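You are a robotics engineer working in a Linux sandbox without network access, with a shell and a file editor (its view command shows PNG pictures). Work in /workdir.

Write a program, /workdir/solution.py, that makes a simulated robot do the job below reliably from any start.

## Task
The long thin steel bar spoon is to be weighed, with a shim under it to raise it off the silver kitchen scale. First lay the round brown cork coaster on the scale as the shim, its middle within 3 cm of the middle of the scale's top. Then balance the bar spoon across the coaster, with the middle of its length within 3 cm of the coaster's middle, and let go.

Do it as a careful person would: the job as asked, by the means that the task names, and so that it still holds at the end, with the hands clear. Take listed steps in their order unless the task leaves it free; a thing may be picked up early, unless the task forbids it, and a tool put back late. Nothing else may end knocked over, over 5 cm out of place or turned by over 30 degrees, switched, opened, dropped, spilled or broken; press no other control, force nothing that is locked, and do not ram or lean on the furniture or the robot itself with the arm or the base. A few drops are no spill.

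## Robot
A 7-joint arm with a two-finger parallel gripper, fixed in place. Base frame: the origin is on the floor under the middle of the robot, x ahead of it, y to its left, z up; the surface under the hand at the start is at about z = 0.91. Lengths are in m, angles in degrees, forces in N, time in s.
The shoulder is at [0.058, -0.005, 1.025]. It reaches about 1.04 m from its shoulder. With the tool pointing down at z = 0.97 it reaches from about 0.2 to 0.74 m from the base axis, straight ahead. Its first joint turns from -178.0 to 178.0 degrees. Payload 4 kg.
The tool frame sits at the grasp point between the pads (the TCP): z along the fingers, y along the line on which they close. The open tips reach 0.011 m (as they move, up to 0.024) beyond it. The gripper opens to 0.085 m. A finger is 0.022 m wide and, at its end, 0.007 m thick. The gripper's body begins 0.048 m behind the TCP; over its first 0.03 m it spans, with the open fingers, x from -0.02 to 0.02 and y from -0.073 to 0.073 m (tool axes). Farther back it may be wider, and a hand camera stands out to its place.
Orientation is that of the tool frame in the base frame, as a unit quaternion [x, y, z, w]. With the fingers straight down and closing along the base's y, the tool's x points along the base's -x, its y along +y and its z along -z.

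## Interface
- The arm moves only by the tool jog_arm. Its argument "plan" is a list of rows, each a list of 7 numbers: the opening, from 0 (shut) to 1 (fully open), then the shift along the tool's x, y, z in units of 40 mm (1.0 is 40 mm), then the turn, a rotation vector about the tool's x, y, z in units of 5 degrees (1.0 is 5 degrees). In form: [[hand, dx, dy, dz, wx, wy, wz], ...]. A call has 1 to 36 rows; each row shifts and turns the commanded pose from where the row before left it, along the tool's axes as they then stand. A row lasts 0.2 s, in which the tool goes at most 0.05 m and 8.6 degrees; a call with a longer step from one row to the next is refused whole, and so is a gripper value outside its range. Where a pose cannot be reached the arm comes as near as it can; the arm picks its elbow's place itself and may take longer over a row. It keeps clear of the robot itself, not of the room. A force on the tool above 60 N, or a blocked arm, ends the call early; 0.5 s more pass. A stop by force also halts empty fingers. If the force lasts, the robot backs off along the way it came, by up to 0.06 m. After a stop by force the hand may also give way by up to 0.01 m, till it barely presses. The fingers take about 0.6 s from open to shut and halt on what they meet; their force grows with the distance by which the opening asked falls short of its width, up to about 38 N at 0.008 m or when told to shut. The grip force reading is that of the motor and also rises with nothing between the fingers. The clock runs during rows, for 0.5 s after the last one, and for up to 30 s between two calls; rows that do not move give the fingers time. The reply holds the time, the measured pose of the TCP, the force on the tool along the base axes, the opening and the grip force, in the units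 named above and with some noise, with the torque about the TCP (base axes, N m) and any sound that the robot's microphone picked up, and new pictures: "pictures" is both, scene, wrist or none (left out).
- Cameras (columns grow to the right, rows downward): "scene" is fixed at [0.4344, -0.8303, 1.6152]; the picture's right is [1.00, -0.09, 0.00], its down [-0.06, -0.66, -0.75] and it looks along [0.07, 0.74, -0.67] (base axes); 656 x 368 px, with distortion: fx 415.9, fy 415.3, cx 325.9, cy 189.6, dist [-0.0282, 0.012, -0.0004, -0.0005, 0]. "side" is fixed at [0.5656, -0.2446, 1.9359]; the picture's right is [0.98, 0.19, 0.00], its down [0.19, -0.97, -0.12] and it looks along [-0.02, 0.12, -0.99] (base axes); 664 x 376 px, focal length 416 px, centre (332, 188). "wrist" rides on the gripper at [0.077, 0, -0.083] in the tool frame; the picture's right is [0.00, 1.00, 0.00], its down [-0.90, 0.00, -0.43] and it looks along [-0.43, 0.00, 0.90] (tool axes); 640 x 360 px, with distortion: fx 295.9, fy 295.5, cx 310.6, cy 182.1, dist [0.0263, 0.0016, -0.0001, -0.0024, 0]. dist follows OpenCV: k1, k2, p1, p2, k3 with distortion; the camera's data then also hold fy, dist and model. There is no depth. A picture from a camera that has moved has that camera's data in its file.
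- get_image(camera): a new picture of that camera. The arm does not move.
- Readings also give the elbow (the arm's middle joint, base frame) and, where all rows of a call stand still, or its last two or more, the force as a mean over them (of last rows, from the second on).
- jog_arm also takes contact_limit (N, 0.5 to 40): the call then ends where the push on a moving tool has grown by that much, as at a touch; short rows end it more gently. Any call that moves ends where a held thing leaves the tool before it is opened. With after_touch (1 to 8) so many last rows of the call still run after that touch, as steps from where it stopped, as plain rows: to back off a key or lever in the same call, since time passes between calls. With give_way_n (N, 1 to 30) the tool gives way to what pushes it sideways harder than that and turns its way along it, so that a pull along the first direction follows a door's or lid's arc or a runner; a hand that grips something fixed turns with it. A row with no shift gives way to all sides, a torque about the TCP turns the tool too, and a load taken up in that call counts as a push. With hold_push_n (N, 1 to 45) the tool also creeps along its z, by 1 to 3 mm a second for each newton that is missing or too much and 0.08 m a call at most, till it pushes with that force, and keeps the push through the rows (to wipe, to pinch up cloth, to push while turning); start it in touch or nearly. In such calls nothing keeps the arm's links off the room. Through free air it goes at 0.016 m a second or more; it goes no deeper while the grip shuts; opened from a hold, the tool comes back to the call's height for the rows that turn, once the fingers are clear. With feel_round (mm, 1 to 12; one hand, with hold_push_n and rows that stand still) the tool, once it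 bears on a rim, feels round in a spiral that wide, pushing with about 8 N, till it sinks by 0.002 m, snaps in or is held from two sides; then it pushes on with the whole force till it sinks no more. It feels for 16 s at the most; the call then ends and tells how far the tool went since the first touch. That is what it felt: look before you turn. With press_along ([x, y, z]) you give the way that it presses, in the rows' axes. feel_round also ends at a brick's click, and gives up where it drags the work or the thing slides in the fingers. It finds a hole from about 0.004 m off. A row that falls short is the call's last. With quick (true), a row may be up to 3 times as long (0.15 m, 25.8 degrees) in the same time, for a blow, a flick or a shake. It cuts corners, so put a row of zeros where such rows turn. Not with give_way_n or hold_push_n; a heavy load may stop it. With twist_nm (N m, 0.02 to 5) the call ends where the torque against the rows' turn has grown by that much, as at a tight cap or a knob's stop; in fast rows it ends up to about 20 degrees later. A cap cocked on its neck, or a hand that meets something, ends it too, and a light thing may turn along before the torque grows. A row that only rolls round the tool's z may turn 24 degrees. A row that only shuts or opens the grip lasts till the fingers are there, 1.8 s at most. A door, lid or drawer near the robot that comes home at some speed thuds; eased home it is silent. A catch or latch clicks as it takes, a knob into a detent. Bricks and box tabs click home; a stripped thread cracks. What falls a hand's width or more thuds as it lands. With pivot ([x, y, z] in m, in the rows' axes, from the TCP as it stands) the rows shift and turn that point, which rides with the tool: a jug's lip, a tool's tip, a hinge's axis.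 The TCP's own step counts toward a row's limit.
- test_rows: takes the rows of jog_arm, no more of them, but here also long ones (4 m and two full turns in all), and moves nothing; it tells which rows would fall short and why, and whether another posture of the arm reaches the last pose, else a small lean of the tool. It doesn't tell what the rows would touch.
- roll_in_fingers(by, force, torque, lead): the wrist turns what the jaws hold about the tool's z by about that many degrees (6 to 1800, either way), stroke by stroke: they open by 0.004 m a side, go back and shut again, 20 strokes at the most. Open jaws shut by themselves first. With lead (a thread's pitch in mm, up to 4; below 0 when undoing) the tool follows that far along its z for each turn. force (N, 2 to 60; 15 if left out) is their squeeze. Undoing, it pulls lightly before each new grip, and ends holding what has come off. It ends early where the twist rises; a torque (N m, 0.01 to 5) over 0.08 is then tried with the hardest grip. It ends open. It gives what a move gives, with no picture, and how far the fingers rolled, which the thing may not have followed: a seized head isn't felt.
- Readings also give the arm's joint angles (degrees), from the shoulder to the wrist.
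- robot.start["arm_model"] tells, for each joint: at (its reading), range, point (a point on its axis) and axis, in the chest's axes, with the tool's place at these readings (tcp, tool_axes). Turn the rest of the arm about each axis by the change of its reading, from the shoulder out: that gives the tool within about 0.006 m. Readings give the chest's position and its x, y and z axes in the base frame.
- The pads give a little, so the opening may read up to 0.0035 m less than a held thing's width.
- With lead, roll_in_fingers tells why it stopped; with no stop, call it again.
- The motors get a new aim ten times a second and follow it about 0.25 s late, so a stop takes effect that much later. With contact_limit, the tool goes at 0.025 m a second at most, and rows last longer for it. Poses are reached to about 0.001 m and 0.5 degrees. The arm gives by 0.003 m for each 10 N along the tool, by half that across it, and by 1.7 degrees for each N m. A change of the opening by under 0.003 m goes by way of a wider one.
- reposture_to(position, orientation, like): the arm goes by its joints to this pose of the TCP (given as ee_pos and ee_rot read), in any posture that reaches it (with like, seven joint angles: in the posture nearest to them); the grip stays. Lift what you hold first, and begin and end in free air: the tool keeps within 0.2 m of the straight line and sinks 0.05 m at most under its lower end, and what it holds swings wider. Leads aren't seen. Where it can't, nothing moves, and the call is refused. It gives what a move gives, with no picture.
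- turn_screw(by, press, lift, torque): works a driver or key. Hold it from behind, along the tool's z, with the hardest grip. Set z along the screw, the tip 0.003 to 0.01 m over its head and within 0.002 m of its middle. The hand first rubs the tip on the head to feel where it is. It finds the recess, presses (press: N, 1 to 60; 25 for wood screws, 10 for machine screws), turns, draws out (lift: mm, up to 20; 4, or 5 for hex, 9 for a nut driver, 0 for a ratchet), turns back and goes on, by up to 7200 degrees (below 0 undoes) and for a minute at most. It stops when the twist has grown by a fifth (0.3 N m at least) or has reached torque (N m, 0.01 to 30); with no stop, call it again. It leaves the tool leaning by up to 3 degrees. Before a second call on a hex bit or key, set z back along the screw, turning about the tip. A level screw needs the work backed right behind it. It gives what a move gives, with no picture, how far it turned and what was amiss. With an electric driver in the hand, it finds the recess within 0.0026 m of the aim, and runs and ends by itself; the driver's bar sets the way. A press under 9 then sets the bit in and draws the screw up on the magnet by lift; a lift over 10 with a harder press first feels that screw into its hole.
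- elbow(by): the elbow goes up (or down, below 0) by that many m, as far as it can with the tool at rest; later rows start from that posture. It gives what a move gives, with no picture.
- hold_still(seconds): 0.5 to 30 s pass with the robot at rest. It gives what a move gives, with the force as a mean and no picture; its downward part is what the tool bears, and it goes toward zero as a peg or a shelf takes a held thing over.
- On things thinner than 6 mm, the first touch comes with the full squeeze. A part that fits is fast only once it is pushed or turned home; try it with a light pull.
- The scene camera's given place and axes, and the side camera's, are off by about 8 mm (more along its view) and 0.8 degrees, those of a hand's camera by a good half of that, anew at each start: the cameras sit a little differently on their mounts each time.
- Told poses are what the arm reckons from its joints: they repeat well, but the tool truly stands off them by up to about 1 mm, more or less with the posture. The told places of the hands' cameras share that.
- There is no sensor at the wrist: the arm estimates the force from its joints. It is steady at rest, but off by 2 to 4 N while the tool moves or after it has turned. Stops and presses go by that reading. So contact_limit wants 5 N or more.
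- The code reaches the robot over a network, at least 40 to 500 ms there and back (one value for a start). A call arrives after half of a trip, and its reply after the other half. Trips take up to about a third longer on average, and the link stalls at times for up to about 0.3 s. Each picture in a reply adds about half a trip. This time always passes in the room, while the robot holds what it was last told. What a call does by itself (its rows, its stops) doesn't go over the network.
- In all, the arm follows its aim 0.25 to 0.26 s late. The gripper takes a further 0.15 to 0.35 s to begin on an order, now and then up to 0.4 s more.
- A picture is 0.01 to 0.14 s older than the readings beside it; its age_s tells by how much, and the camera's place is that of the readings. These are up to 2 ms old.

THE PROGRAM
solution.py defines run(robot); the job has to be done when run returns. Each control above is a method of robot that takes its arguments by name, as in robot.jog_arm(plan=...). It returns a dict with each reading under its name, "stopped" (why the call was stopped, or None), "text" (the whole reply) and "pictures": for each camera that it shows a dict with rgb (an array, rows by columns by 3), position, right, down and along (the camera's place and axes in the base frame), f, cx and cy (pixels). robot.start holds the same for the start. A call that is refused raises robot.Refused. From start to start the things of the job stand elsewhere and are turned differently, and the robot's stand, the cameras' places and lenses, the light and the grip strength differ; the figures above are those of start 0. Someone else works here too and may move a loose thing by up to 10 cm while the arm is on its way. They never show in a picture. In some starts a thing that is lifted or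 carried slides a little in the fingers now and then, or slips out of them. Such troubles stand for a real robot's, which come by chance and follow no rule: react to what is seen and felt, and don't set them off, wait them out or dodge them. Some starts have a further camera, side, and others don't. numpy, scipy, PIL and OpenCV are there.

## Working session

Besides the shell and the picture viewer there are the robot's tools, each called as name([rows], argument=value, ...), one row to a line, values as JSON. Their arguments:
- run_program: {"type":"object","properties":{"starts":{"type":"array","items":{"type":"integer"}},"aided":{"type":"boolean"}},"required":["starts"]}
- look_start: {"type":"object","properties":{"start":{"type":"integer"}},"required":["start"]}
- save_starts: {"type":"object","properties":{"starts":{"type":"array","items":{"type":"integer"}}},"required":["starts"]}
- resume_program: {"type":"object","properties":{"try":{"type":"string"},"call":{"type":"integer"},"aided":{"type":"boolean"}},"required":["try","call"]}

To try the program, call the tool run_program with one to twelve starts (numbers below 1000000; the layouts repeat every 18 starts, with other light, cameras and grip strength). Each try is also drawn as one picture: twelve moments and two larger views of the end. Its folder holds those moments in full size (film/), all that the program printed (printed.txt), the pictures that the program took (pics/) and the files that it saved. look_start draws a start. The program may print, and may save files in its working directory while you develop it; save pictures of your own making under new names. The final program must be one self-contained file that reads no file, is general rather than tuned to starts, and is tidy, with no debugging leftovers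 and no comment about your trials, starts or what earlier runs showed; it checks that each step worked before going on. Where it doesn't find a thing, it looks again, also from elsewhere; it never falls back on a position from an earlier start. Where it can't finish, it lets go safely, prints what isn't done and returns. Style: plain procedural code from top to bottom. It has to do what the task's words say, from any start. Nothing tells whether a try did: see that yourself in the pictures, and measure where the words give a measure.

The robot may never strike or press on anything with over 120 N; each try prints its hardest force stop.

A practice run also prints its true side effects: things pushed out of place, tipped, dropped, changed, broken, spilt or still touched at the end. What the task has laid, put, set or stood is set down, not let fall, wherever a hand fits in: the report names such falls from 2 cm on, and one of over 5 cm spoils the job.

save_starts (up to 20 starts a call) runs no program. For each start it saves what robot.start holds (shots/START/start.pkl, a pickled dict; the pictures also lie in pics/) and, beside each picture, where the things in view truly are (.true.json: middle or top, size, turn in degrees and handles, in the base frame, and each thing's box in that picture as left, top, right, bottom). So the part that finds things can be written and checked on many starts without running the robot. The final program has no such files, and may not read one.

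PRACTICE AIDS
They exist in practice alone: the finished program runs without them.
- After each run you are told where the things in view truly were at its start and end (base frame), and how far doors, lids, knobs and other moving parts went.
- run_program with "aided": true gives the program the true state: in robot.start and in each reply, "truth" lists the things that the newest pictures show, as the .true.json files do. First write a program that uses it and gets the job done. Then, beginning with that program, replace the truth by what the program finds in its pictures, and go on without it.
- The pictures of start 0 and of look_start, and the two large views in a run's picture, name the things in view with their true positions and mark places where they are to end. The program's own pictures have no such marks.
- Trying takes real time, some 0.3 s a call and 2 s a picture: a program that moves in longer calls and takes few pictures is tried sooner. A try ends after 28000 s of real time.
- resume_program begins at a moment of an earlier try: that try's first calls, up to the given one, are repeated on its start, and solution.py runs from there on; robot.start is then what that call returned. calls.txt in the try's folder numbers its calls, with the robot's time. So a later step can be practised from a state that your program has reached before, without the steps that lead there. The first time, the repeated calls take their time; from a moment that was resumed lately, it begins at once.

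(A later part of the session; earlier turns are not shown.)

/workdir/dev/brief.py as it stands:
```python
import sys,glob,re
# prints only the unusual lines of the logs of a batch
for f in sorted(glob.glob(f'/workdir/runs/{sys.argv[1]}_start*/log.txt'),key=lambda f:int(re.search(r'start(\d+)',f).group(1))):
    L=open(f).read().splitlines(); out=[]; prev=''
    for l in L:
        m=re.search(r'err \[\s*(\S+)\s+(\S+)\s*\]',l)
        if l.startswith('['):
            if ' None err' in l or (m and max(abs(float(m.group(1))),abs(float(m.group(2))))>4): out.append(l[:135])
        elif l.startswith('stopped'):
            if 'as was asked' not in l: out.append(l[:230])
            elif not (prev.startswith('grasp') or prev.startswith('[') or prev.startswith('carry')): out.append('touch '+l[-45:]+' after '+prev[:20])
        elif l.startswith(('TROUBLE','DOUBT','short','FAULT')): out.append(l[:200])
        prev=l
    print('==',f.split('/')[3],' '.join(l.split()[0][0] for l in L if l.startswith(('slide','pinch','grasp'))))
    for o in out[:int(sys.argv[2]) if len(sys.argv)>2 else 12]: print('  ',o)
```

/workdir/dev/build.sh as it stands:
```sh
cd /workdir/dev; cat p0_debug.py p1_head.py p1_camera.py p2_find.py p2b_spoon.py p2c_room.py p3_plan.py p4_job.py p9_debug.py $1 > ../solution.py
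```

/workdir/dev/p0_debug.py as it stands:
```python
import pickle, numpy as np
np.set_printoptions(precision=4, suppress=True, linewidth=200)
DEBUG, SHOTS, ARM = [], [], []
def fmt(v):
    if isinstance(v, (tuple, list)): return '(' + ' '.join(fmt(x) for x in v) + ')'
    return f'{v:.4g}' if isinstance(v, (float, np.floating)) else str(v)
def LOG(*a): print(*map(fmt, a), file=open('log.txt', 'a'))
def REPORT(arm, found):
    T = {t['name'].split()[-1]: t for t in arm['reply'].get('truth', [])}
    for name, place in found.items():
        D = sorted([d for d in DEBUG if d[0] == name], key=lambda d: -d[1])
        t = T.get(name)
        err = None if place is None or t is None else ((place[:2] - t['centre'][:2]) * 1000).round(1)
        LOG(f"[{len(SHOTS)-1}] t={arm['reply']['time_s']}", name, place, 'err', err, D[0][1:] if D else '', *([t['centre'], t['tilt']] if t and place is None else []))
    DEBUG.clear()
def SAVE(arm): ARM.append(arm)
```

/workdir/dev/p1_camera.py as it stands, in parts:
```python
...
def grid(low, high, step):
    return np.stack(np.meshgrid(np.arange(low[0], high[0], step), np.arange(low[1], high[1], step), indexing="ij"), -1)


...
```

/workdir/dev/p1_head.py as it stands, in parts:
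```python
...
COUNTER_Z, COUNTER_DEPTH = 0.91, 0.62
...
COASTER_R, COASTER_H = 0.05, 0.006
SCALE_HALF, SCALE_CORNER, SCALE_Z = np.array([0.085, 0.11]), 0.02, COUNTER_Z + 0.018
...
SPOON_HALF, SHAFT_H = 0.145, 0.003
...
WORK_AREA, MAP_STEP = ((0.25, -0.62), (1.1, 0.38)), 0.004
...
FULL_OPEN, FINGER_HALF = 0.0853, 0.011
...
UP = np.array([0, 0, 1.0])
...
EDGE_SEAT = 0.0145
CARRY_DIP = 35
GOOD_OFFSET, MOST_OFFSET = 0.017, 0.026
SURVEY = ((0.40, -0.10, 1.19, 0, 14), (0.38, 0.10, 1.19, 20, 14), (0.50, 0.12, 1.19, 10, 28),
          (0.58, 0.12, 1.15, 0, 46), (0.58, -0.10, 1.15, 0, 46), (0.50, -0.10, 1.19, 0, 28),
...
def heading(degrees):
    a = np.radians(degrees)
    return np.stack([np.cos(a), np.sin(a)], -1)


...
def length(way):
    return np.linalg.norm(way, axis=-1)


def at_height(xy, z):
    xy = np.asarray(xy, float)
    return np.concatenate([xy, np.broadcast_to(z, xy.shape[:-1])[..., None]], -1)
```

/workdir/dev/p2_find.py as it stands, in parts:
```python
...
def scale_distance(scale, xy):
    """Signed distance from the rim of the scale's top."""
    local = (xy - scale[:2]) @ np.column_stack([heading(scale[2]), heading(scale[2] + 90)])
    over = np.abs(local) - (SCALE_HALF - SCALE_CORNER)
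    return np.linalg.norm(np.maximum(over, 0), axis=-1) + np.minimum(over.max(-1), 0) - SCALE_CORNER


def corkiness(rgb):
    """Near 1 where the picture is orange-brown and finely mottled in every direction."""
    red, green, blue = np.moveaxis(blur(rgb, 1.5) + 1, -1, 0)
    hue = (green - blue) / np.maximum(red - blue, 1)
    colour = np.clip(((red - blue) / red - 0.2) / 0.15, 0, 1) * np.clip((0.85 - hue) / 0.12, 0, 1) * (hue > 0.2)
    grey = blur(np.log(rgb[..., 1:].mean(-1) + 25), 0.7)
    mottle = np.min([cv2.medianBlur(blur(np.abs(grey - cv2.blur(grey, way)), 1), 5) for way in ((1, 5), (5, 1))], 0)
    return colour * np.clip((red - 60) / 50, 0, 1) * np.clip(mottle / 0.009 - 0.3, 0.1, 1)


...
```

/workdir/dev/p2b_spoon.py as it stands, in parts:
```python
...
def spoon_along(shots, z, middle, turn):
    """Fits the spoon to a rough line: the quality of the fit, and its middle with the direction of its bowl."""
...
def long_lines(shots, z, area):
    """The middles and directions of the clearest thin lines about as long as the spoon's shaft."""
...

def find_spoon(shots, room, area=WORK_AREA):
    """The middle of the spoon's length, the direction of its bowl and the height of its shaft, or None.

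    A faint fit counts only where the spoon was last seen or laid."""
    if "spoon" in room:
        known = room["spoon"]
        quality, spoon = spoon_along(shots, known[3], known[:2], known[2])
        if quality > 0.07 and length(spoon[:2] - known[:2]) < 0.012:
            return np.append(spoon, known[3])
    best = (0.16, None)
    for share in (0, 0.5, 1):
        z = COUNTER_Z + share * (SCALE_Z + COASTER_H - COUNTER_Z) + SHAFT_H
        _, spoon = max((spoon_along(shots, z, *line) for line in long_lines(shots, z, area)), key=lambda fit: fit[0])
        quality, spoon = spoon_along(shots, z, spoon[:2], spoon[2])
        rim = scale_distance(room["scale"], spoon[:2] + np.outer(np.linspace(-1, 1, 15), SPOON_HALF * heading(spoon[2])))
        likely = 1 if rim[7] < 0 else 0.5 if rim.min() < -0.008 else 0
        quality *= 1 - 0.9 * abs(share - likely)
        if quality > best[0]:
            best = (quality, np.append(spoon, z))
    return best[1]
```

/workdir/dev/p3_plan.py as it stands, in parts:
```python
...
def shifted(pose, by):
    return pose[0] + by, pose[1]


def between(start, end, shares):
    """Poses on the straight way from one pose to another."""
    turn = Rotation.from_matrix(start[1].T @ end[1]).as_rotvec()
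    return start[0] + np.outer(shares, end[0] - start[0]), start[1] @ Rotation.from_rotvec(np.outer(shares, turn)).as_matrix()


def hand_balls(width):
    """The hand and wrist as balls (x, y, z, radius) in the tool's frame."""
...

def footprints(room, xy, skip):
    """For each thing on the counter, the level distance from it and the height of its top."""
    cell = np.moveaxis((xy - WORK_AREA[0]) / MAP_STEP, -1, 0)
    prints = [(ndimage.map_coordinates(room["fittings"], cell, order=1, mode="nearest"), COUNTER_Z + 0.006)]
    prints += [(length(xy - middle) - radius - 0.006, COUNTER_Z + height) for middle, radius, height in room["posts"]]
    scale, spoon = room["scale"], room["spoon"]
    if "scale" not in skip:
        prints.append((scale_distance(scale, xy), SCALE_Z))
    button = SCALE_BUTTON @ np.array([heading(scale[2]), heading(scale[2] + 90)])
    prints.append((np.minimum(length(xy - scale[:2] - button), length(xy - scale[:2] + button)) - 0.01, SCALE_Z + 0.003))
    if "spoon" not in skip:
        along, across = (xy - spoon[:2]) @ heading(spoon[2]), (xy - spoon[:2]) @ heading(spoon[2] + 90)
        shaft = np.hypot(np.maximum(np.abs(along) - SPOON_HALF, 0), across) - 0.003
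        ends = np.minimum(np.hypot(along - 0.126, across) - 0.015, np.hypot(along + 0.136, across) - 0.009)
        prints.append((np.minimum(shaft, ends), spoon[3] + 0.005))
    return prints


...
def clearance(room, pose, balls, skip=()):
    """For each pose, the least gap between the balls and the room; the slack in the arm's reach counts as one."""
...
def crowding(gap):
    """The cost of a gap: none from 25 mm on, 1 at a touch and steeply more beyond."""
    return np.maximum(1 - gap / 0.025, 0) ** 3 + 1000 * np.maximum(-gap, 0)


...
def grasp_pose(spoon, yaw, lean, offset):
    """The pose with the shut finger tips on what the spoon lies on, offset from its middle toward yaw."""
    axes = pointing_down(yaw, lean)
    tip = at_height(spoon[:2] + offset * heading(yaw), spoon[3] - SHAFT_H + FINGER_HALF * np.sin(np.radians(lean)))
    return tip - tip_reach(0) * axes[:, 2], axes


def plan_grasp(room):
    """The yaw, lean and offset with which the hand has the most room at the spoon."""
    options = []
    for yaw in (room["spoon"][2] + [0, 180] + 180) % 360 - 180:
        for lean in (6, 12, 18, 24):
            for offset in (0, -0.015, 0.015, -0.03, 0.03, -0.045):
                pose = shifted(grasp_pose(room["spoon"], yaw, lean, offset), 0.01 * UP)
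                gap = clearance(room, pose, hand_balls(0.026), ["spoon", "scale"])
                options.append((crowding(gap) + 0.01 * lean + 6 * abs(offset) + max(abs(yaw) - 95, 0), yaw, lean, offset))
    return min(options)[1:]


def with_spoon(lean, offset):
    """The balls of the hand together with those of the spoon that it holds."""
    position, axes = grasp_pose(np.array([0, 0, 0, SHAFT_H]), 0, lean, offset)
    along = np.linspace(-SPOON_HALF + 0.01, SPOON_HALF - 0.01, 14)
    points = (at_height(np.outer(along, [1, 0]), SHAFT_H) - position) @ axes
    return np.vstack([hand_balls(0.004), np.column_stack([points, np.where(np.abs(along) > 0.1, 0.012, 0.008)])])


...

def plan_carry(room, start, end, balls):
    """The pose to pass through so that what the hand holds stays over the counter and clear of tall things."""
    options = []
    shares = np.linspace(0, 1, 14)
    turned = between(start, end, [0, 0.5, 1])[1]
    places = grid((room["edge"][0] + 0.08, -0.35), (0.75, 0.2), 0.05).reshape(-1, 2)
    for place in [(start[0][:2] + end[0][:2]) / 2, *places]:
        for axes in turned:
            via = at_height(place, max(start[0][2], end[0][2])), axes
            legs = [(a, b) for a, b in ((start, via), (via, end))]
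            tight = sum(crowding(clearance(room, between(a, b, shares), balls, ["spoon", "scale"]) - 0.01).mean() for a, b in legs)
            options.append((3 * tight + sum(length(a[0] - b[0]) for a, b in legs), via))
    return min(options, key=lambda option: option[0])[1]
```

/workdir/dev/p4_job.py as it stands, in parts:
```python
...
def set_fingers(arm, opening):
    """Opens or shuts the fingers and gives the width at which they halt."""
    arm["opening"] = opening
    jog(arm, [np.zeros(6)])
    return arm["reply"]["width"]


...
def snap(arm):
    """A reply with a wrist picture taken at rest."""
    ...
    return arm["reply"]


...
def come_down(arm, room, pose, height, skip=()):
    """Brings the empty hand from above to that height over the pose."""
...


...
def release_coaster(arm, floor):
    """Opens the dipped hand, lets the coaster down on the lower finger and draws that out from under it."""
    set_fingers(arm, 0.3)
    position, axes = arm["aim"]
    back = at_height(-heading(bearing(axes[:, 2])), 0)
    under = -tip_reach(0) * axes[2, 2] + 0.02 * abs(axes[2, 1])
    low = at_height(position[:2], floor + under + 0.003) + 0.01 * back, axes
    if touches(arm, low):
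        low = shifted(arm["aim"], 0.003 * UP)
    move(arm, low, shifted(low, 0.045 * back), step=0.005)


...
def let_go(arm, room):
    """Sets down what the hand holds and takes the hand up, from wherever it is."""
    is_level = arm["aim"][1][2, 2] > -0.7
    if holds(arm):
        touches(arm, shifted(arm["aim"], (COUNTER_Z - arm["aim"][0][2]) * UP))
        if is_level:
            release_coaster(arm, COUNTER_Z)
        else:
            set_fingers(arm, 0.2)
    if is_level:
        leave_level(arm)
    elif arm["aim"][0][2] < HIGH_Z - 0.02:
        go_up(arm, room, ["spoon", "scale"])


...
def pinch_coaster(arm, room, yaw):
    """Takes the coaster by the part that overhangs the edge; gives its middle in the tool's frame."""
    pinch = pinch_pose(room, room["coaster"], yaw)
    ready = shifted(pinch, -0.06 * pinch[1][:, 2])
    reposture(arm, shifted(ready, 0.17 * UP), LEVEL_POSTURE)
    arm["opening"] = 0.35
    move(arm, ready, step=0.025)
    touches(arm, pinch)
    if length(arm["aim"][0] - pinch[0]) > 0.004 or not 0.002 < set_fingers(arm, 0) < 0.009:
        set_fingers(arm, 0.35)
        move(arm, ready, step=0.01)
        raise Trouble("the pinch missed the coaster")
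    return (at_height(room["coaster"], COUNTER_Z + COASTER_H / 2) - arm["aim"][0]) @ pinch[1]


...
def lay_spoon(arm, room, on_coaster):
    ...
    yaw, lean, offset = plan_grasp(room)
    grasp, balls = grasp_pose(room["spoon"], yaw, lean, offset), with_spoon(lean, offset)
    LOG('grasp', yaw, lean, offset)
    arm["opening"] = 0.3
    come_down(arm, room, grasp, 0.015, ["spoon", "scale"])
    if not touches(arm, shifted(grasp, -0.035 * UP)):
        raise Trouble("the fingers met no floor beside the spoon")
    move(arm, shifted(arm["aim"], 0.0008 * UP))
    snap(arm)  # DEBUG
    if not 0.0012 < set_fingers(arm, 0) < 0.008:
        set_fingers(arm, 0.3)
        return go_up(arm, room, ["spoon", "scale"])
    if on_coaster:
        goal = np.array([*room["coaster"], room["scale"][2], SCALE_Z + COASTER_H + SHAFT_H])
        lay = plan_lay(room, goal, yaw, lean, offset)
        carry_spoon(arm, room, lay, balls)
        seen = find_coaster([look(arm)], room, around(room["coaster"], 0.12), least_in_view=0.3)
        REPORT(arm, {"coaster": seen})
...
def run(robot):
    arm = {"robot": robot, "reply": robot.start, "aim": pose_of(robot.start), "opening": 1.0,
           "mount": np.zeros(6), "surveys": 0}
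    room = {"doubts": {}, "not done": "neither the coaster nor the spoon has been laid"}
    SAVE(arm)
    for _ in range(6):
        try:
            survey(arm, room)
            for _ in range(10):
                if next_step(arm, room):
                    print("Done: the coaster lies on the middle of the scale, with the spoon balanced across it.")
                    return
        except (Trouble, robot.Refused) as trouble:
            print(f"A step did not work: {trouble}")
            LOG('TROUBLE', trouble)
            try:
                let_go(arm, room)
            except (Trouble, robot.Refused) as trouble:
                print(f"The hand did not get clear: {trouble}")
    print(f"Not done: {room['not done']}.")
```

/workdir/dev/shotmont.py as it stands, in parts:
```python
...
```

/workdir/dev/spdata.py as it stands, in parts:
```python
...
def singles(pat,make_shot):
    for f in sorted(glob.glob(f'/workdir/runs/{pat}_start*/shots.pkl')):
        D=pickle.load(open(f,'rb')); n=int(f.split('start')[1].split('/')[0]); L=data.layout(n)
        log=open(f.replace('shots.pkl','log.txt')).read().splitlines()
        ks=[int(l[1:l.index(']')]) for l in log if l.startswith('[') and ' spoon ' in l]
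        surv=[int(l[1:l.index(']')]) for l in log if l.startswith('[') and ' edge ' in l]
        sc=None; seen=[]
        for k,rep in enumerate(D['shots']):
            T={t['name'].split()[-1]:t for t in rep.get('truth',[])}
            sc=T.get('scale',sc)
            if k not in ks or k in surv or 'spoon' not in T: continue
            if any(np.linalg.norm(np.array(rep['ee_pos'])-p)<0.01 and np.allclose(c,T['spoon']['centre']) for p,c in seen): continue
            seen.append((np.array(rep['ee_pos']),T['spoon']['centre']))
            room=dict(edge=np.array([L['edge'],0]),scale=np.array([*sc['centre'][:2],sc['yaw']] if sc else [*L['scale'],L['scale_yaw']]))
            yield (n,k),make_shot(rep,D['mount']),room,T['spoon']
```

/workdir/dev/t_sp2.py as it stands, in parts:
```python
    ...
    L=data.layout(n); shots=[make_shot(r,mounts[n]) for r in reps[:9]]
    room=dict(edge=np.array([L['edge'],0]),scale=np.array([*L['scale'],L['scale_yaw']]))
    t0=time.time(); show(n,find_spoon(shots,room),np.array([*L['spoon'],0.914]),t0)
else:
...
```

```bash
cd /workdir/dev && python brief.py 020 9
```

```text
== 020_start0 s s p s s g
   FAULT plan ((dropc 0.03) (drops 0))
   [10] t=66.6 coaster None err None (0.18 [ 0.4502 -0.0646] 0.916 0.26 0.01 0.26 0.68) (0.446 -0.101 0.913) 0
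   DOUBT coaster None [ 0.4805 -0.0506] None
   FAULT dropped [ 0.4742 -0.2662  1.0031] 0
   TROUBLE injected slip
   [24] t=166.7 coaster [ 0.4942 -0.2599] err [-0.8 -4.9] (0.94 [ 0.4942 -0.2599] 0.925 0.99 0.04 0.55 0.97)
   FAULT dropped [ 0.551  -0.2772  0.981 ] 0
   TROUBLE injected slip
   [38] t=245.8 spoon None err None (0.18 [  0.555  -0.278 314.833] 0.925 0.46 0.11 0.43) (0.556 -0.28 0.93) 5
== 020_start2 s p s s g g
   FAULT plan ((dropc 0.015) (offs -0.07))
   [9] t=63.8 scale None err None (0.5 [ 0.5566 -0.2678 25.2446] 0.56 0.69 0.89) (0.545 -0.301 0.919) 0
   FAULT dropped [ 0.4719 -0.2294  1.0043] 0
   TROUBLE injected slip
   [23] t=186.8 coaster [ 0.4939 -0.2157] err [ 0.9 -5.7] (0.64 [ 0.4939 -0.2157] 0.925 0.8 0.01 0.52 0.81)
   FAULT off (offs -0.07)
   stopped stopped in row 2: the held thing left the tool; the commanded pose is now the measured one [0.4224 0.0841 0.9804] 0
   TROUBLE a move was stopped: stopped in row 2: the held thing left the tool; the commanded pose is now the measured one
== 020_start3 s p s s s g g
   FAULT plan ((dropc 0) (offs 0.04))
   FAULT dropped [ 0.5187 -0.2346  1.0035] 0
   TROUBLE injected slip
   [22] t=168.2 coaster [ 0.5562 -0.2191] err [ -3.8 -10.1] (0.81 [ 0.5562 -0.2191] 0.934 0.98 0.01 0.45 0.85)
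   DOUBT coaster [ 0.5562 -0.2191] [ 0.5592 -0.2103] None
   [24] t=185.5 coaster [ 0.5561 -0.2188] err [-3.9 -9.8] (0.82 [ 0.5561 -0.2188] 0.934 0.97 0 0.46 0.85)
   DOUBT coaster [ 0.5561 -0.2188] [ 0.5594 -0.21  ] [ 0.5592 -0.2103]
   [25] t=195.5 scale None err None (0.4 [ 0.5923 -0.3377 60.7296] 0.42 0.89 0.95) (0.592 -0.338 0.919) 0
   FAULT off (offs 0.04)
== 020_start5 s p s s s g g
   FAULT plan ((dropc 0.04) (drops 0.07))
   [9] t=62.8 scale None err None (0.27 [ 0.6351 -0.3119 91.5933] 0.32 0.62 0.84) (0.574 -0.314 0.919) 0
   [12] t=89.7 scale None err None (0.95 [ 0.5708 -0.3138 91.7058] 0.95 0.62 1) (0.574 -0.314 0.919) 0
   FAULT dropped [ 0.4809 -0.2127  1.003 ] 0
   TROUBLE injected slip
   [23] t=177.7 scale None err None (0.56 [ 0.5709 -0.3145 91.3365] 0.6 0.68 0.94) (0.574 -0.314 0.919) 0
   [25] t=192.9 coaster [ 0.5046 -0.2058] err [-4.4 -3.8] (0.67 [ 0.5046 -0.2058] 0.925 0.72 0.02 0.46 0.95)
   [27] t=212.6 coaster None err None (0.49 [ 0.5355 -0.2494] 0.934 0.55 0.07 0.59 0.96) (0.539 -0.25 0.931) 0
   DOUBT coaster None [ 0.5359 -0.2507] None
== 020_start15 s s p s s p g g g
   FAULT plan ((dropc 0.07) (drops -0.04))
   [10] t=70.7 coaster None err None (0.03 [0.5025 0.0831] 0.916 0.05 0 0.29 0.69) (0.505 0.027 0.913) 0
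   DOUBT coaster None [0.4974 0.0948] None
   [11] t=77.7 scale None err None (0.71 [  0.6316  -0.1176 114.3604] 0.71 0.57 1) (0.632 -0.119 0.919) 0
   [14] t=104.7 scale None err None (0.37 [  0.6314  -0.1189 114.278 ] 0.37 0.46 1) (0.632 -0.119 0.919) 0
   FAULT dropped [ 0.4475 -0.0532  1.0039] 0
   TROUBLE injected slip
   [25] t=186.6 scale None err None (0.67 [  0.6317  -0.1188 114.2271] 0.67 0.54 1) (0.632 -0.119 0.919) 0
   [27] t=201.6 coaster [ 0.4825 -0.0556] err [11.5 -9.6] (0.61 [ 0.4769 -0.05  ] 0.925 0.99 0.02 0.19 0.65)
== 020_start16 s s p s s s s g g s g g s g
   FAULT plan ((dropc -0.02) (doubt) (shove))
   [9] t=61.0 scale None err None (0.66 [ 0.479  -0.2557 16.1204] 0.66 0.66 1) (0.479 -0.256 0.919) 0
   [11] t=78.0 coaster None err None (0.26 [0.5649 0.0527] 0.916 0.28 0.01 0.27 0.94) (0.404 -0.024 0.913) 0
   DOUBT coaster None [ 0.479  -0.0372] None
   [12] t=83.8 scale None err None (0.66 [ 0.4787 -0.2557 15.9845] 0.66 0.65 1) (0.479 -0.256 0.919) 0
   [15] t=108.6 scale None err None (0.72 [ 0.4786 -0.2558 16.1144] 0.72 0.61 1) (0.479 -0.256 0.919) 0
   FAULT dropped [ 0.4095 -0.1963  1.0035] 0
   TROUBLE injected slip
   [27] t=203.2 coaster None err None (0.32 [ 0.4256 -0.2345] 0.934 0.63 0.18 0.46 0.6) (0.435 -0.189 0.931) 0
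```

```bash
cd /workdir/runs; f(){ sed -n '/FAULT dropped/,$p' $1/log.txt | grep -v "^posts\|edge\|as was asked\| scale " | sed 's/stopped stopped in//; s/; the commanded pose is now the measured one//; s/  */ /g' | cut -c1-${2:-125}; }; echo 15; f 020_start15 | sed -n '6,34p'; echo 16; f 020_start16 | grep -v "coaster \[.*(0\.[89]" | sed -n '3,52p'; grep short 020_start16/log.txt | cut -c1-500; grep -A14 "^short" 020_start16/log.txt | grep -i "row\|joint ang" | cut -c1-300
```

```text
15
slide [ 0.4711 -0.0451] [ 0.4432 -0.02 ] -41.95 0 0.008854
[27] t=201.6 coaster [ 0.4825 -0.0556] err [11.5 -9.6] (0.61 [ 0.4769 -0.05 ] 0.925 0.99 0.02 0.19 0.65)
DOUBT coaster [ 0.4825 -0.0556] [ 0.4711 -0.0451] [0.4974 0.0948]
[28] t=207.9 coaster [ 0.4709 -0.0451] err [-0.1 0.9] (0.93 [ 0.4709 -0.0451] 0.916 1 0.1 1 0.98)
slide [ 0.4709 -0.0451] [ 0.4432 -0.02 ] -42.12 0 0.008813
[30] t=224.1 coaster None err None (0.54 [ 0.4764 -0.0497] 0.925 0.92 0.02 0.19 0.65) (0.471 -0.046 0.913) 0
DOUBT coaster None [ 0.4709 -0.0451] [ 0.4711 -0.0451]
[31] t=233.1 coaster [ 0.4441 -0.0198] err [0.1 0.2] (0.93 [ 0.4441 -0.0198] 0.916 1 0.12 1 0.99)
pinch (0.015 45) [ 0.4441 -0.0198] [0.4287 0.0021]
scale_from_hand [ 0.6302 -0.1198 114.4428] [ 0.6322 -0.1189 114.3579] 0.3563 1 0.0059
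[34] t=287.7 coaster [ 0.6348 -0.1158] err [-0.2 0.2] (0.96 [ 0.6348 -0.1158] 0.934 1 0.05 1 0.98)
[35] t=293.7 spoon [ 0.686 0.1865 -0.1042 0.913 ] err [2. 0.5] (0.35 [ 0.686 0.186 -0.104] 0.913 0.8 0.36 0.53)
grasp -0.1042 6 0
carry [0.5087 0.05 0.981 ] -45 -45
 row 9: the held thing left the tool [0.5636 0.0917 0.9805] 0
TROUBLE a move was stopped: stopped in row 9: the held thing left the tool
[45] t=337.7 coaster [ 0.6343 -0.1158] err [-0.7 0.2] (0.93 [ 0.6343 -0.1158] 0.934 0.94 0.02 1 1)
[45] t=337.7 spoon [ 0.6321 0.1494 346.8962 0.913 ] err [0.1 1.4] (0.41 [ 0.632 0.149 346.896] 0.913 0.9 0.05 0.46)
[46] t=358.0 coaster [ 0.6346 -0.1161] err [-0.4 -0.1] (0.97 [ 0.6346 -0.1161] 0.934 1 0.04 1 0.99)
[47] t=363.6 spoon [ 0.6348 0.1477 346.792 0.913 ] err [ 2.8 -0.3] (0.33 [ 0.635 0.148 346.792] 0.913 0.78 0.18 0.48)
grasp -13.21 6 0
carry [0.5092 0.05 0.981 ] -45 -45
FAULT dropped [ 0.6098 -0.0837 0.981 ] 0
TROUBLE injected slip
[57] t=412.8 coaster [ 0.6345 -0.1154] err [-0.5 0.6] (0.94 [ 0.6345 -0.1154] 0.934 0.95 0.03 1 1)
[57] t=412.8 spoon [ 0.6089 -0.0792 315.0417 0.937 ] err [-1.1 0.8] (0.39 [ 0.609 -0.079 315.042] 0.937 0.69 0.2 0.63)
[58] t=431.0 coaster [ 0.6348 -0.1159] err [-0.2 0.1] (0.99 [ 0.6348 -0.1159] 0.934 1 0.03 1 1)
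[58] t=431.0 spoon [ 0.6089 -0.0792 315.0417 0.937 ] err [-1.1 0.8] (0.24 [ 0.609 -0.079 315.042] 0.937 0.64 0.18 0.43)
grasp -44.96 6 0
16
[25] t=182.1 spoon [ 0.48 0.1073 -0.1042 0.913 ] err [-1. 0.3] (0.53 [ 0.48 0.107 -0.104] 0.913 0.92 0.25 0.64)
slide [ 0.4345 -0.189 ] [ 0.4789 -0.2563] 123.4 0 0.004442
[27] t=203.2 coaster None err None (0.32 [ 0.4256 -0.2345] 0.934 0.63 0.18 0.46 0.6) (0.435 -0.189 0.931) 0
DOUBT coaster None [ 0.4345 -0.189 ] [ 0.479 -0.0372]
slide [ 0.4346 -0.1888] [ 0.479 -0.256] 123.4 0 0.004474
[29] t=219.4 coaster None err None (0.31 [ 0.426 -0.235] 0.934 0.69 0.25 0.45 0.56) (0.435 -0.189 0.931) 0
DOUBT coaster None [ 0.4346 -0.1888] [ 0.4345 -0.189 ]
slide [ 0.4788 -0.2561] [ 0.4737 -0.238 ] -74.25 32 0.008712
[31] t=239.4 coaster [ 0.4761 -0.2557] err [-2.9 0.3] (0.76 [ 0.4761 -0.2557] 0.934 0.97 0.12 0.24 0.83)
slide [ 0.4731 -0.2392] [ 0.4792 -0.2564] 109.5 32 0.008933
short [0.445 0.1073 1.12 ] time_s: 292.3
ee_pos: [0.4371, 0.1067, 1.112]
ee_rot: [0.973, 0.013, 0.229, 0.007]
ft_force: [-2.9, -2.8, -2.7]
mean force: [-3.17, -3.09, -2.63]
ft_torque: [0.18, -0.22, -0.06]
width: 0.0848
gripper_force: 0.0
joint angles: [-92.5, -45.9, -51.5, 105.2, -52.4, 83.8, 41.5]
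elbow: [0.065, 0.3061, 1.314]
joints allow a turn about the tool's z of: [230.0, -70.0]
chest position: [0.0, -0.0, 1.0248]
chest axes: [[1.0, 0.0, 0.0], [0.0, 1.0, 0.0], [0.0, 0.0, 1.0]]
TROUBLE a pose was out of reach
[45] t=325.4 spoon [0.482 0.1079 0.2083 0.913 ] err [1. 0.9] (0.49 [0.482 0.108 0.208] 0.913 0.87 0.17 0.61)
[48] t=348.5 spoon [ 0.482 0.1065 -0.3125 0.913 ] err [ 1. -0.5] (0.37 [ 0.482 0.106 -0.313] 0.913 0.84 0.28 0.52)
grasp -0.3125 6 0
carry [ 0.4588 -0.25 0.981 ] -0.2359 0
[50] t=365.4 coaster [ 0.4836 -0.2571] err [-0.4 -0.1] (0.66 [ 0.4836 -0.2571] 0.934 0.87 0.26 0.59 0.89)
DOUBT coaster None [ 0.4839 -0.2572] [ 0.4346 -0.1888]
carry [ 0.4588 -0.25 0.981 ] 0 0
release 0.004 [ 0.0001 -0.0016 0.0015]
[54] t=401.8 spoon [0.48 0.1067 0.1042 0.913 ] err [2. 0.7] (0.39 [0.48 0.107 0.104] 0.913 0.88 0.31 0.51)
grasp 0.1042 6 0
carry [ 0.4588 -0.25 0.981 ] 0 0
[56] t=417.9 coaster [ 0.4831 -0.2569] err [-0.9 0.1] (0.66 [ 0.4831 -0.2569] 0.934 0.82 0.2 0.56 0.91)
release 0.004 [0.0022 0.0002 0.0006]
FAULT shove
slide [ 0.484 -0.2572] [ 0.449 -0.2572] 0 0 0.009685
[58] t=440.6 spoon [ 0.452 -0.2573 -1.6461 0.937 ] err [-0. -0.3] (0.22 [ 0.452 -0.257 -1.563] 0.937 0.58 0.09 0.4)
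grasp -1.646 6 0
carry [ 0.4588 -0.25 0.981 ] -1.495 0
 row 3: the held thing left the tool [ 0.4589 -0.2453 0.9811] 0
TROUBLE a move was stopped: stopped in row 3: the held thing left the tool
[68] t=487.9 spoon [ 0.455 -0.2565 -1.2294 0.937 ] err [-0. -0.5] (0.42 [ 0.455 -0.257 -1.229] 0.937 0.63 0.1 0.72)
[69] t=498.5 spoon [ 0.456 -0.2566 -1.2294 0.937 ] err [ 1. -0.6] (0.23 [ 0.456 -0.257 -1.229] 0.937 0.66 0.09 0.37)
grasp -1.229 6 0
carry [ 0.4585 -0.25 0.981 ] -1.144 0
 row 16: the held thing left the tool [0.4732 0.0241 0.9811] 0
TROUBLE a move was stopped: stopped in row 16: the held thing left the tool
short [0.445  0.1073 1.12  ] time_s: 292.3
joint angles: [-92.5, -45.9, -51.5, 105.2, -52.4, 83.8, 41.5]
```

```bash
cd /workdir/dev && python shotmont.py /tmp/m.png 3 0.75 020_start15:27 020_start16:27,31 020_start5:25,27 020_start3:22 020_start0:39 020_start3:21 020_start2:22
```

```text
(no output)
```

View /tmp/m.png

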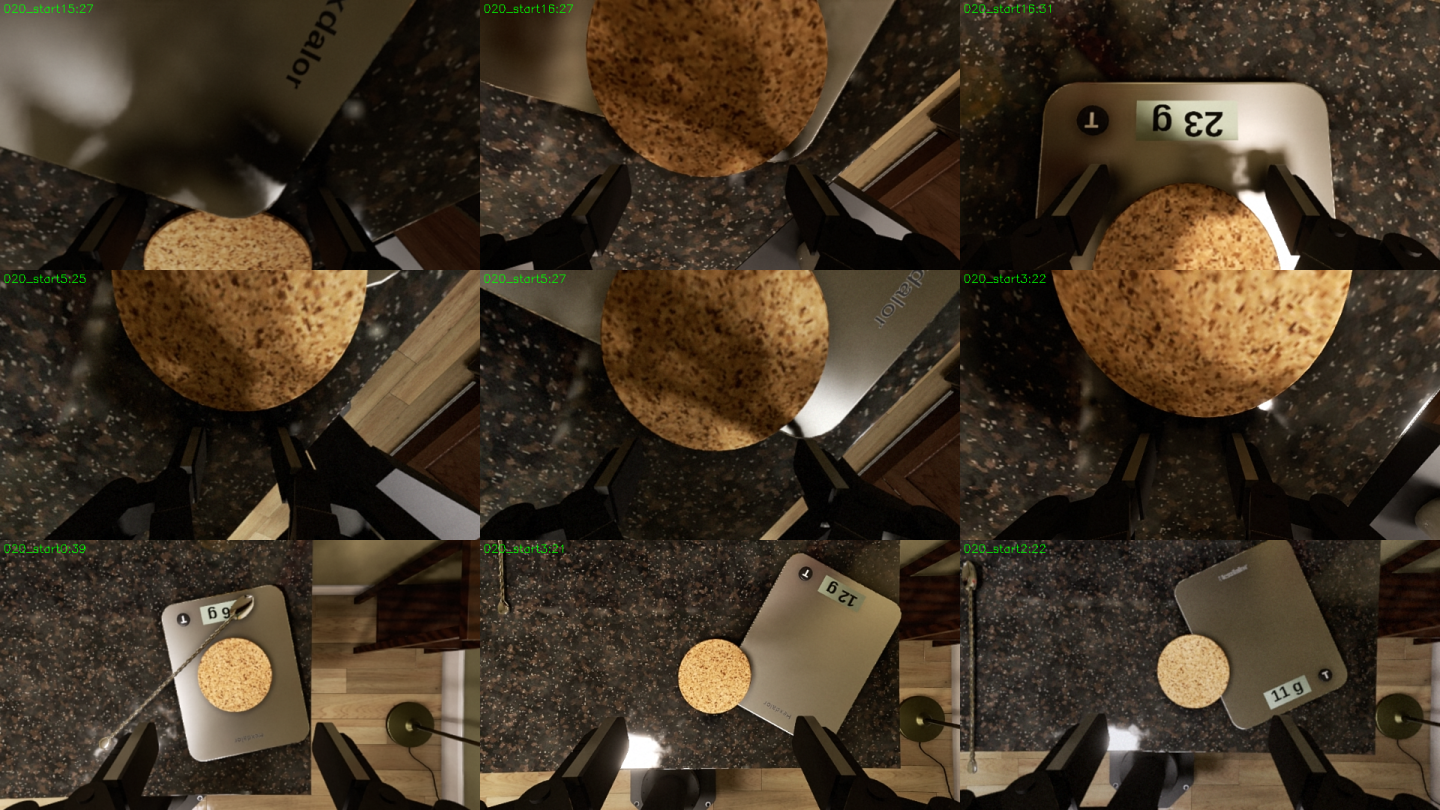

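```bash
cd /workdir/dev && python - <<'E'
s=open('p2_find.py').read()
s=s.replace("np.clip((red - 60) / 50, 0, 1)","np.clip((red - blue - 22) / 28, 0, 1)")
open('p2_find.py','w').write(s)

s=open('p2b_spoon.py').read()
a=s.index('def find_spoon')
s=s[:a]+'''def floor_under(room, xy):
    """The height of the counter, the scale or the coaster on it at each place."""
    top = SCALE_Z + COASTER_H * (length(xy - room["coaster"]) < COASTER_R)
    return np.where(scale_distance(room["scale"], xy) < -0.002, top, COUNTER_Z)


def resting_height(room, spoon):
    """The height of the shaft's middle where it rests on the highest things under its two halves."""
    along = np.linspace(-SPOON_HALF, SPOON_HALF, 30)
    tops = floor_under(room, spoon[:2] + np.outer(along, heading(spoon[2])))
    before, after = along[:15, None], along[15:]
    return ((tops[:15, None] * after - tops[15:] * before) / (after - before)).max() + SHAFT_H


def refit_spoon(shots, spoon, reach):
    """The spoon fitted anew, if it shows at least faintly within reach of this place; else None."""
    quality, fit = spoon_along(shots, spoon[3], spoon[:2], spoon[2])
    return np.append(fit, spoon[3]) if quality > 0.07 and length(fit[:2] - spoon[:2]) < reach else None


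def find_spoon(shots, room, area):
    """The middle of the spoon's length, the direction of its bowl and the height of its shaft, or None."""
    unmoved = refit_spoon(shots, room["spoon"], 0.012) if "spoon" in room else None
    if unmoved is not None:
        return unmoved
    fits = []
    for z in np.linspace(COUNTER_Z, SCALE_Z + COASTER_H, 4) + SHAFT_H:
        _, spoon = max((spoon_along(shots, z, *line) for line in long_lines(shots, z, area)), key=lambda fit: fit[0])
        quality, spoon = spoon_along(shots, z, spoon[:2], spoon[2])
        fits.append((quality, np.append(spoon, z)))
    quality, spoon = max(fits, key=lambda fit: fit[0])
    eye = np.mean([shot["eye"] for shot in shots], 0)
    for _ in range(2):
        z = resting_height(room, spoon)
        spoon[:2] += (eye[:2] - spoon[:2]) * (z - spoon[3]) / (eye[2] - spoon[3])
        spoon[3] = z
    return refit_spoon(shots, spoon, 0.025) if quality > 0.15 else None
'''
open('p2b_spoon.py','w').write(s)

s=open('p3_plan.py').read()
a=s.index('def plan_grasp'); b=s.index('def with_spoon')
s=s[:a]+'''def plan_grasp(room):
    """The yaw, lean and offset with which the hand has the most room and both fingers get down beside the shaft."""
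    spoon, options = room["spoon"], []
    tips = grid((-0.013, -0.02), (0.014, 0.021), 0.0065).reshape(-1, 2)
    for yaw in (spoon[2] + [0, 180] + 180) % 360 - 180:
        for offset in (0, -0.015, 0.015, -0.03, 0.03, -0.045, 0.045, -0.06, 0.06):
            under = spoon[:2] + (tips + [offset, 0]) @ np.array([heading(yaw), heading(yaw + 90)])
            cost = 5 * (floor_under(room, under).max() > spoon[3] - 0.001) + 6 * abs(offset) + max(abs(yaw) - 95, 0)
            for lean in (6, 12, 18, 24):
                pose = shifted(grasp_pose(spoon, yaw, lean, offset), 0.01 * UP)
                gap = clearance(room, pose, hand_balls(SPOON_OPENING * FULL_OPEN), ["spoon", "scale"])
                options.append((cost + crowding(gap) + 0.01 * lean, yaw, lean, offset))
    return min(options)[1:]


'''+s[b:]
a=s.index('def plan_carry')
s=s[:a]+'''def plan_carry(room, start, end, balls):
    """The pose to pass through so that what the hand holds stays over the counter and clear of tall things."""
    options = []
    places = grid((room["edge"][0] + 0.08, -0.35), (0.75, 0.2), 0.05).reshape(-1, 2)
    for place in [(start[0][:2] + end[0][:2]) / 2, *places]:
        for axes in between(start, end, [0, 0.5, 1])[1]:
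            via, cost = (at_height(place, start[0][2]), axes), 0
            for a, b in ((start, via), (via, end)):
                poses = between(a, b, np.linspace(0, 1, 14))
                gaps = clearance(room, poses, balls, ["spoon", "scale"]), fittings_distance(room, poses[0][:, :2])
                cost += 3 * crowding(np.minimum(gaps[0] - 0.01, gaps[1])).mean() + length(a[0] - b[0])
            options.append((cost, via))
    return min(options, key=lambda option: option[0])[1]
'''
s=s.replace('''def footprints(room, xy, skip):
    """For each thing on the counter, the level distance from it and the height of its top."""
    cell = np.moveaxis((xy - WORK_AREA[0]) / MAP_STEP, -1, 0)
    prints = [(ndimage.map_coordinates(room["fittings"], cell, order=1, mode="nearest"), COUNTER_Z + 0.006)]
''','''def fittings_distance(room, xy):
    cell = np.moveaxis((xy - WORK_AREA[0]) / MAP_STEP, -1, 0)
    return ndimage.map_coordinates(room["fittings"], cell, order=1, mode="nearest")


def footprints(room, xy, skip):
    """For each thing on the counter, the level distance from it and the height of its top."""
    prints = [(fittings_distance(room, xy), COUNTER_Z + 0.006)]
''')
open('p3_plan.py','w').write(s)

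s=open('p4_job.py').read()
s=s.replace('''    arm["opening"] = 0.3
    come_down(arm, room, grasp''','''    arm["opening"] = SPOON_OPENING
    come_down(arm, room, grasp''')
s=s.replace('''        set_fingers(arm, 0.3)
        return go_up''','''        set_fingers(arm, SPOON_OPENING)
        return go_up''')
s=s.replace("set_fingers(arm, 0.2)","set_fingers(arm, SPOON_OPENING)")
s=s.replace("    snap(arm)  # DEBUG\n","")
s=s.replace("for _ in range(6):","for _ in range(10):")
open('p4_job.py','w').write(s)
s=open('p1_head.py').read()
s=s.replace("CARRY_DIP = 35\n","CARRY_DIP = 35\nSPOON_OPENING = 0.23\n")
open('p1_head.py','w').write(s)
s=open('spdata.py').read()
s=s.replace("            yield (n,k)","            room['coaster']=np.array(co['centre'][:2])\n            yield (n,k)").replace("sc=T.get('scale',sc)","sc=T.get('scale',sc); co=T.get('coaster',co)").replace("sc=None; seen=[]","sc=co=None; seen=[]")
open('spdata.py','w').write(s)
s=open('t_sp2.py').read()
s=s.replace("L['scale_yaw']]))\n    t0","L['scale_yaw']]),coaster=L['coaster'])\n    t0").replace("find_spoon(shots,room)","find_spoon(shots,room,WORK_AREA)")
open('t_sp2.py','w').write(s)
E
sh build.sh; export OMP_NUM_THREADS=1; (python t_co.py s > /tmp/a.txt 2>&1; python t_sp2.py r 020 > /tmp/c.txt 2>&1) & python t_co.py r 020 > /tmp/b.txt 2>&1; wait
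python - <<'E'
import re
for f in ('/tmp/a.txt','/tmp/b.txt'):
    L=open(f).read().splitlines(); R=[]
    for l in L:
        t=re.search(r'\(([-\d.]+) 0\.9\d+ [^|]*\| false',l); fa=re.search(r'false \(([-\d.]+)',l)
        R.append((float(t.group(1)) if t else -1,float(fa.group(1)) if fa else 0,l))
    print(f,len(L),'max false',sorted(r[1] for r in R)[-4:])
    for r in sorted(r for r in R if r[0]>=0)[:7]: print('  ',r[2][:110])
    print('  wrong:',[r[2][:60] for r in R if r[0]<0 and 'None' not in r[2]])
E
cut -c1-90 /tmp/c.txt
```

```text
/tmp/a.txt 24 max false [0.43, 0.45, 0.46, 0.49]
   45 [-0.9 -1.6] (0.71 0.916 1 0.32 1 0.85) | false (0.45 0.916 0.84 0.43 1 0.72)
   50 [0.6 1.2] (0.74 0.916 0.97 0.07 1 0.79) | false (0.29 0.916 0.82 0.44 1 0.48)
   53 [-0.5  0.5] (0.81 0.916 1 0.29 1 0.95) | false (0.39 0.916 0.78 0.43 1 0.7)
   52 [0.8 0.3] (0.82 0.916 0.99 0.33 1 1) | false (0.36 0.916 0.93 0.51 1 0.52)
   63 [-1.3 -0.6] (0.83 0.916 0.98 0.06 1 0.87) | false (0.3 0.916 0.61 0.28 1 0.64)
   71 [-1.9  1. ] (0.89 0.916 1 0.21 1 1) | false (0.39 0.916 0.77 0.4 1 0.68)
   68 [-1.7  0.5] (0.91 0.916 1 0.19 1 1) | false (0.49 0.916 0.96 0.55 1 0.72)
  wrong: []
/tmp/b.txt 307 max false [0.51, 0.54, 0.61, 0.61]
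   (15, 10, 0.92) None (0 0.916 0.06 0 0.02 0) | false (0.05 0.916 0.06 0 0.28 0.82)
   (16, 72, 1.16) None (0.11 0.925 0.6 0.11 0.37 0.57) | false (0.15 0.934 0.59 0.11 0.53 0.28)
   (0, 10, 0.92) None (0.15 0.916 0.18 0.06 0.12 1) | false (0.11 0.916 0.25 0.01 0.4 0.46)
   (2, 32, 1.17) None (0.15 0.925 0.66 0.08 0.25 0.57) | false (0.12 0.934 0.45 0.28 0.44 0.38)
   (15, 20, 1.12) None (0.19 0.916 0.39 0 0.34 0.51) | false (0.11 0.916 0.22 0.12 0.46 0.69)
   (5, 35, 1.21) None (0.22 0.925 0.59 0.18 0.32 0.85) | false (0.14 0.934 0.39 0.21 0.44 0.49)
   (16, 77, 1.12) None (0.25 0.934 0.25 0 0.2 1) | false (0.21 0.916 0.46 0.06 0.86 0.49)
  wrong: []
(0 28) 0.914 [0. 0.] (0.45 0.89 0.28 0.57) | false (0.03 0.22 0.19 0.23) 4
(0 40) 0.93 None - | false (0.05 0.35 0.02 0.13) 3
(0 41) 0.93 None - | false (0.04 0.2 0.11 0.27) 3
(0 42) 0.93 None - | false (0.06 0.25 0.04 0.24) 3
(15 35) 0.914 [2. 1.] (0.37 0.8 0.32 0.55) | false (0.04 0.41 0.02 0.09) 3
(15 47) 0.914 [ 2. -0.] (0.34 0.78 0.18 0.48) | false (0.07 0.46 0 0.14) 3
(15 58) 0.936 [ 1. -1.] (0.25 0.64 0.18 0.44) | false (0.04 0.31 0.1 0.15) 3
(15 61) 0.936 [1. 0.] (0.38 0.73 0.13 0.56) | false (0.05 0.32 0.09 0.16) 3
(16 48) 0.914 [ 1. -0.] (0.37 0.84 0.28 0.51) | false (0.11 0.54 0.16 0.23) 3
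(16 54) 0.914 [2. 1.] (0.39 0.87 0.31 0.52) | false (0.08 0.48 0 0.16) 3
(16 58) 0.936 [ 0. -0.] (0.22 0.58 0.08 0.4) | false (0.04 0.21 0.16 0.27) 3
(16 69) 0.936 [ 1. -0.] (0.23 0.64 0.02 0.36) | false (0.04 0.29 0.2 0.19) 3
(16 83) 0.914 [ 1. -1.] (0.43 0.84 0.13 0.54) | false (0.04 0.35 0.16 0.14) 3
(16 88) 0.936 [-2.  0.] (0.2 0.72 0.03 0.28) | false (0.06 0.34 0.03 0.17) 3
(2 27) 0.914 [-1. -1.] (0.49 0.87 0.19 0.62) | false (0.04 0.22 0.01 0.17) 3
(2 39) 0.914 [-1. -1.] (0.53 0.87 0.16 0.66) | false (0.03 0.21 0 0.14) 3
(2 42) 0.936 [ 2. -3.] (0.35 0.78 0.18 0.49) | false (0.07 0.34 0 0.21) 3
(3 29) 0.914 [1. 1.] (0.53 0.9 0.17 0.64) | false (0.04 0.47 0.55 0.16) 3
(3 32) 0.936 None (0.16 0.54 0.06 0.31) | false (0.06 0.3 0.02 0.19) 3
(3 34) 0.936 None (0.06 0.19 0 0.33) | false (0.07 0.36 0.15 0.22) 3
(3 37) 0.936 [ 1. -1.] (0.23 0.65 0.06 0.37) | false (0.06 0.28 0.01 0.2) 3
(5 32) 0.914 [-2. -1.] (0.5 0.87 0.12 0.61) | false (0.04 0.25 0.04 0.15) 3
(5 44) 0.924 [-1. -5.] (0.23 0.85 0.02 0.27) | false (0.12 0.77 0.04 0.16) 3
(5 47) 0.936 [-2. -2.] (0.3 0.75 0.18 0.44) | false (0.03 0.16 0.02 0.18) 3
```

```bash
cd /workdir/dev && cat build.sh && wc -l p*.py && ls && ls ../runs | tail -20
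```

```text
cd /workdir/dev; cat p0_debug.py p1_head.py p1_camera.py p2_find.py p2b_spoon.py p2c_room.py p3_plan.py p4_job.py p9_debug.py $1 > ../solution.py
   16 p0_debug.py
  112 p1_camera.py
   66 p1_head.py
  159 p2_find.py
  125 p2b_spoon.py
   91 p2b_spoon_v1.py
   94 p2c_room.py
  230 p3_plan.py
  356 p4_job.py
  285 p4_job_old.py
    4 p9_debug.py
 1538 total
brief.py
build.sh
cache_q.pkl
cache_r.pkl
cache_s.pkl
data.py
e1.py
e2.py
e3.py
e4.py
e5.py
e6.py
e7.py
lib0.py
m.png
mont.py
mounts.pkl
p0_debug.py
p1_camera.py
p1_head.py
p2_find.py
p2b_spoon.py
p2b_spoon_v1.py
p2c_room.py
p3_plan.py
p4_job.py
p4_job_old.py
p9_debug.py
rooms.pkl
sc1.py
sc2.py
sheet.py
sheet0.png
sheet1.png
sheet2.png
sheet3.png
sheet4.png
sheet5.png
shotmont.py
spdata.py
t_cache.py
t_cal.py
t_cal9.py
t_co.py
t_conf.py
t_cork.py
t_edge.py
t_feat.py
t_find.py
t_gl.py
t_ik.py
t_mos.py
t_par.py
t_plan.py
t_plan2.py
t_room.py
t_sc.py
t_shape.py
t_sp.py
t_sp2.py
t_strip.py
t_strip2.py
tab.py
vis0.py
x_f1.py
x_fault.py
x_repo.py
017_start78
017_start79
017_start80
017_start82
018_start72
019_start83
019_start84
019_start85
019_start86
019_start87
019_start88
019_start89
019_start91
019_start99
020_start0
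020_start15
020_start16
020_start2
020_start3
020_start5
```

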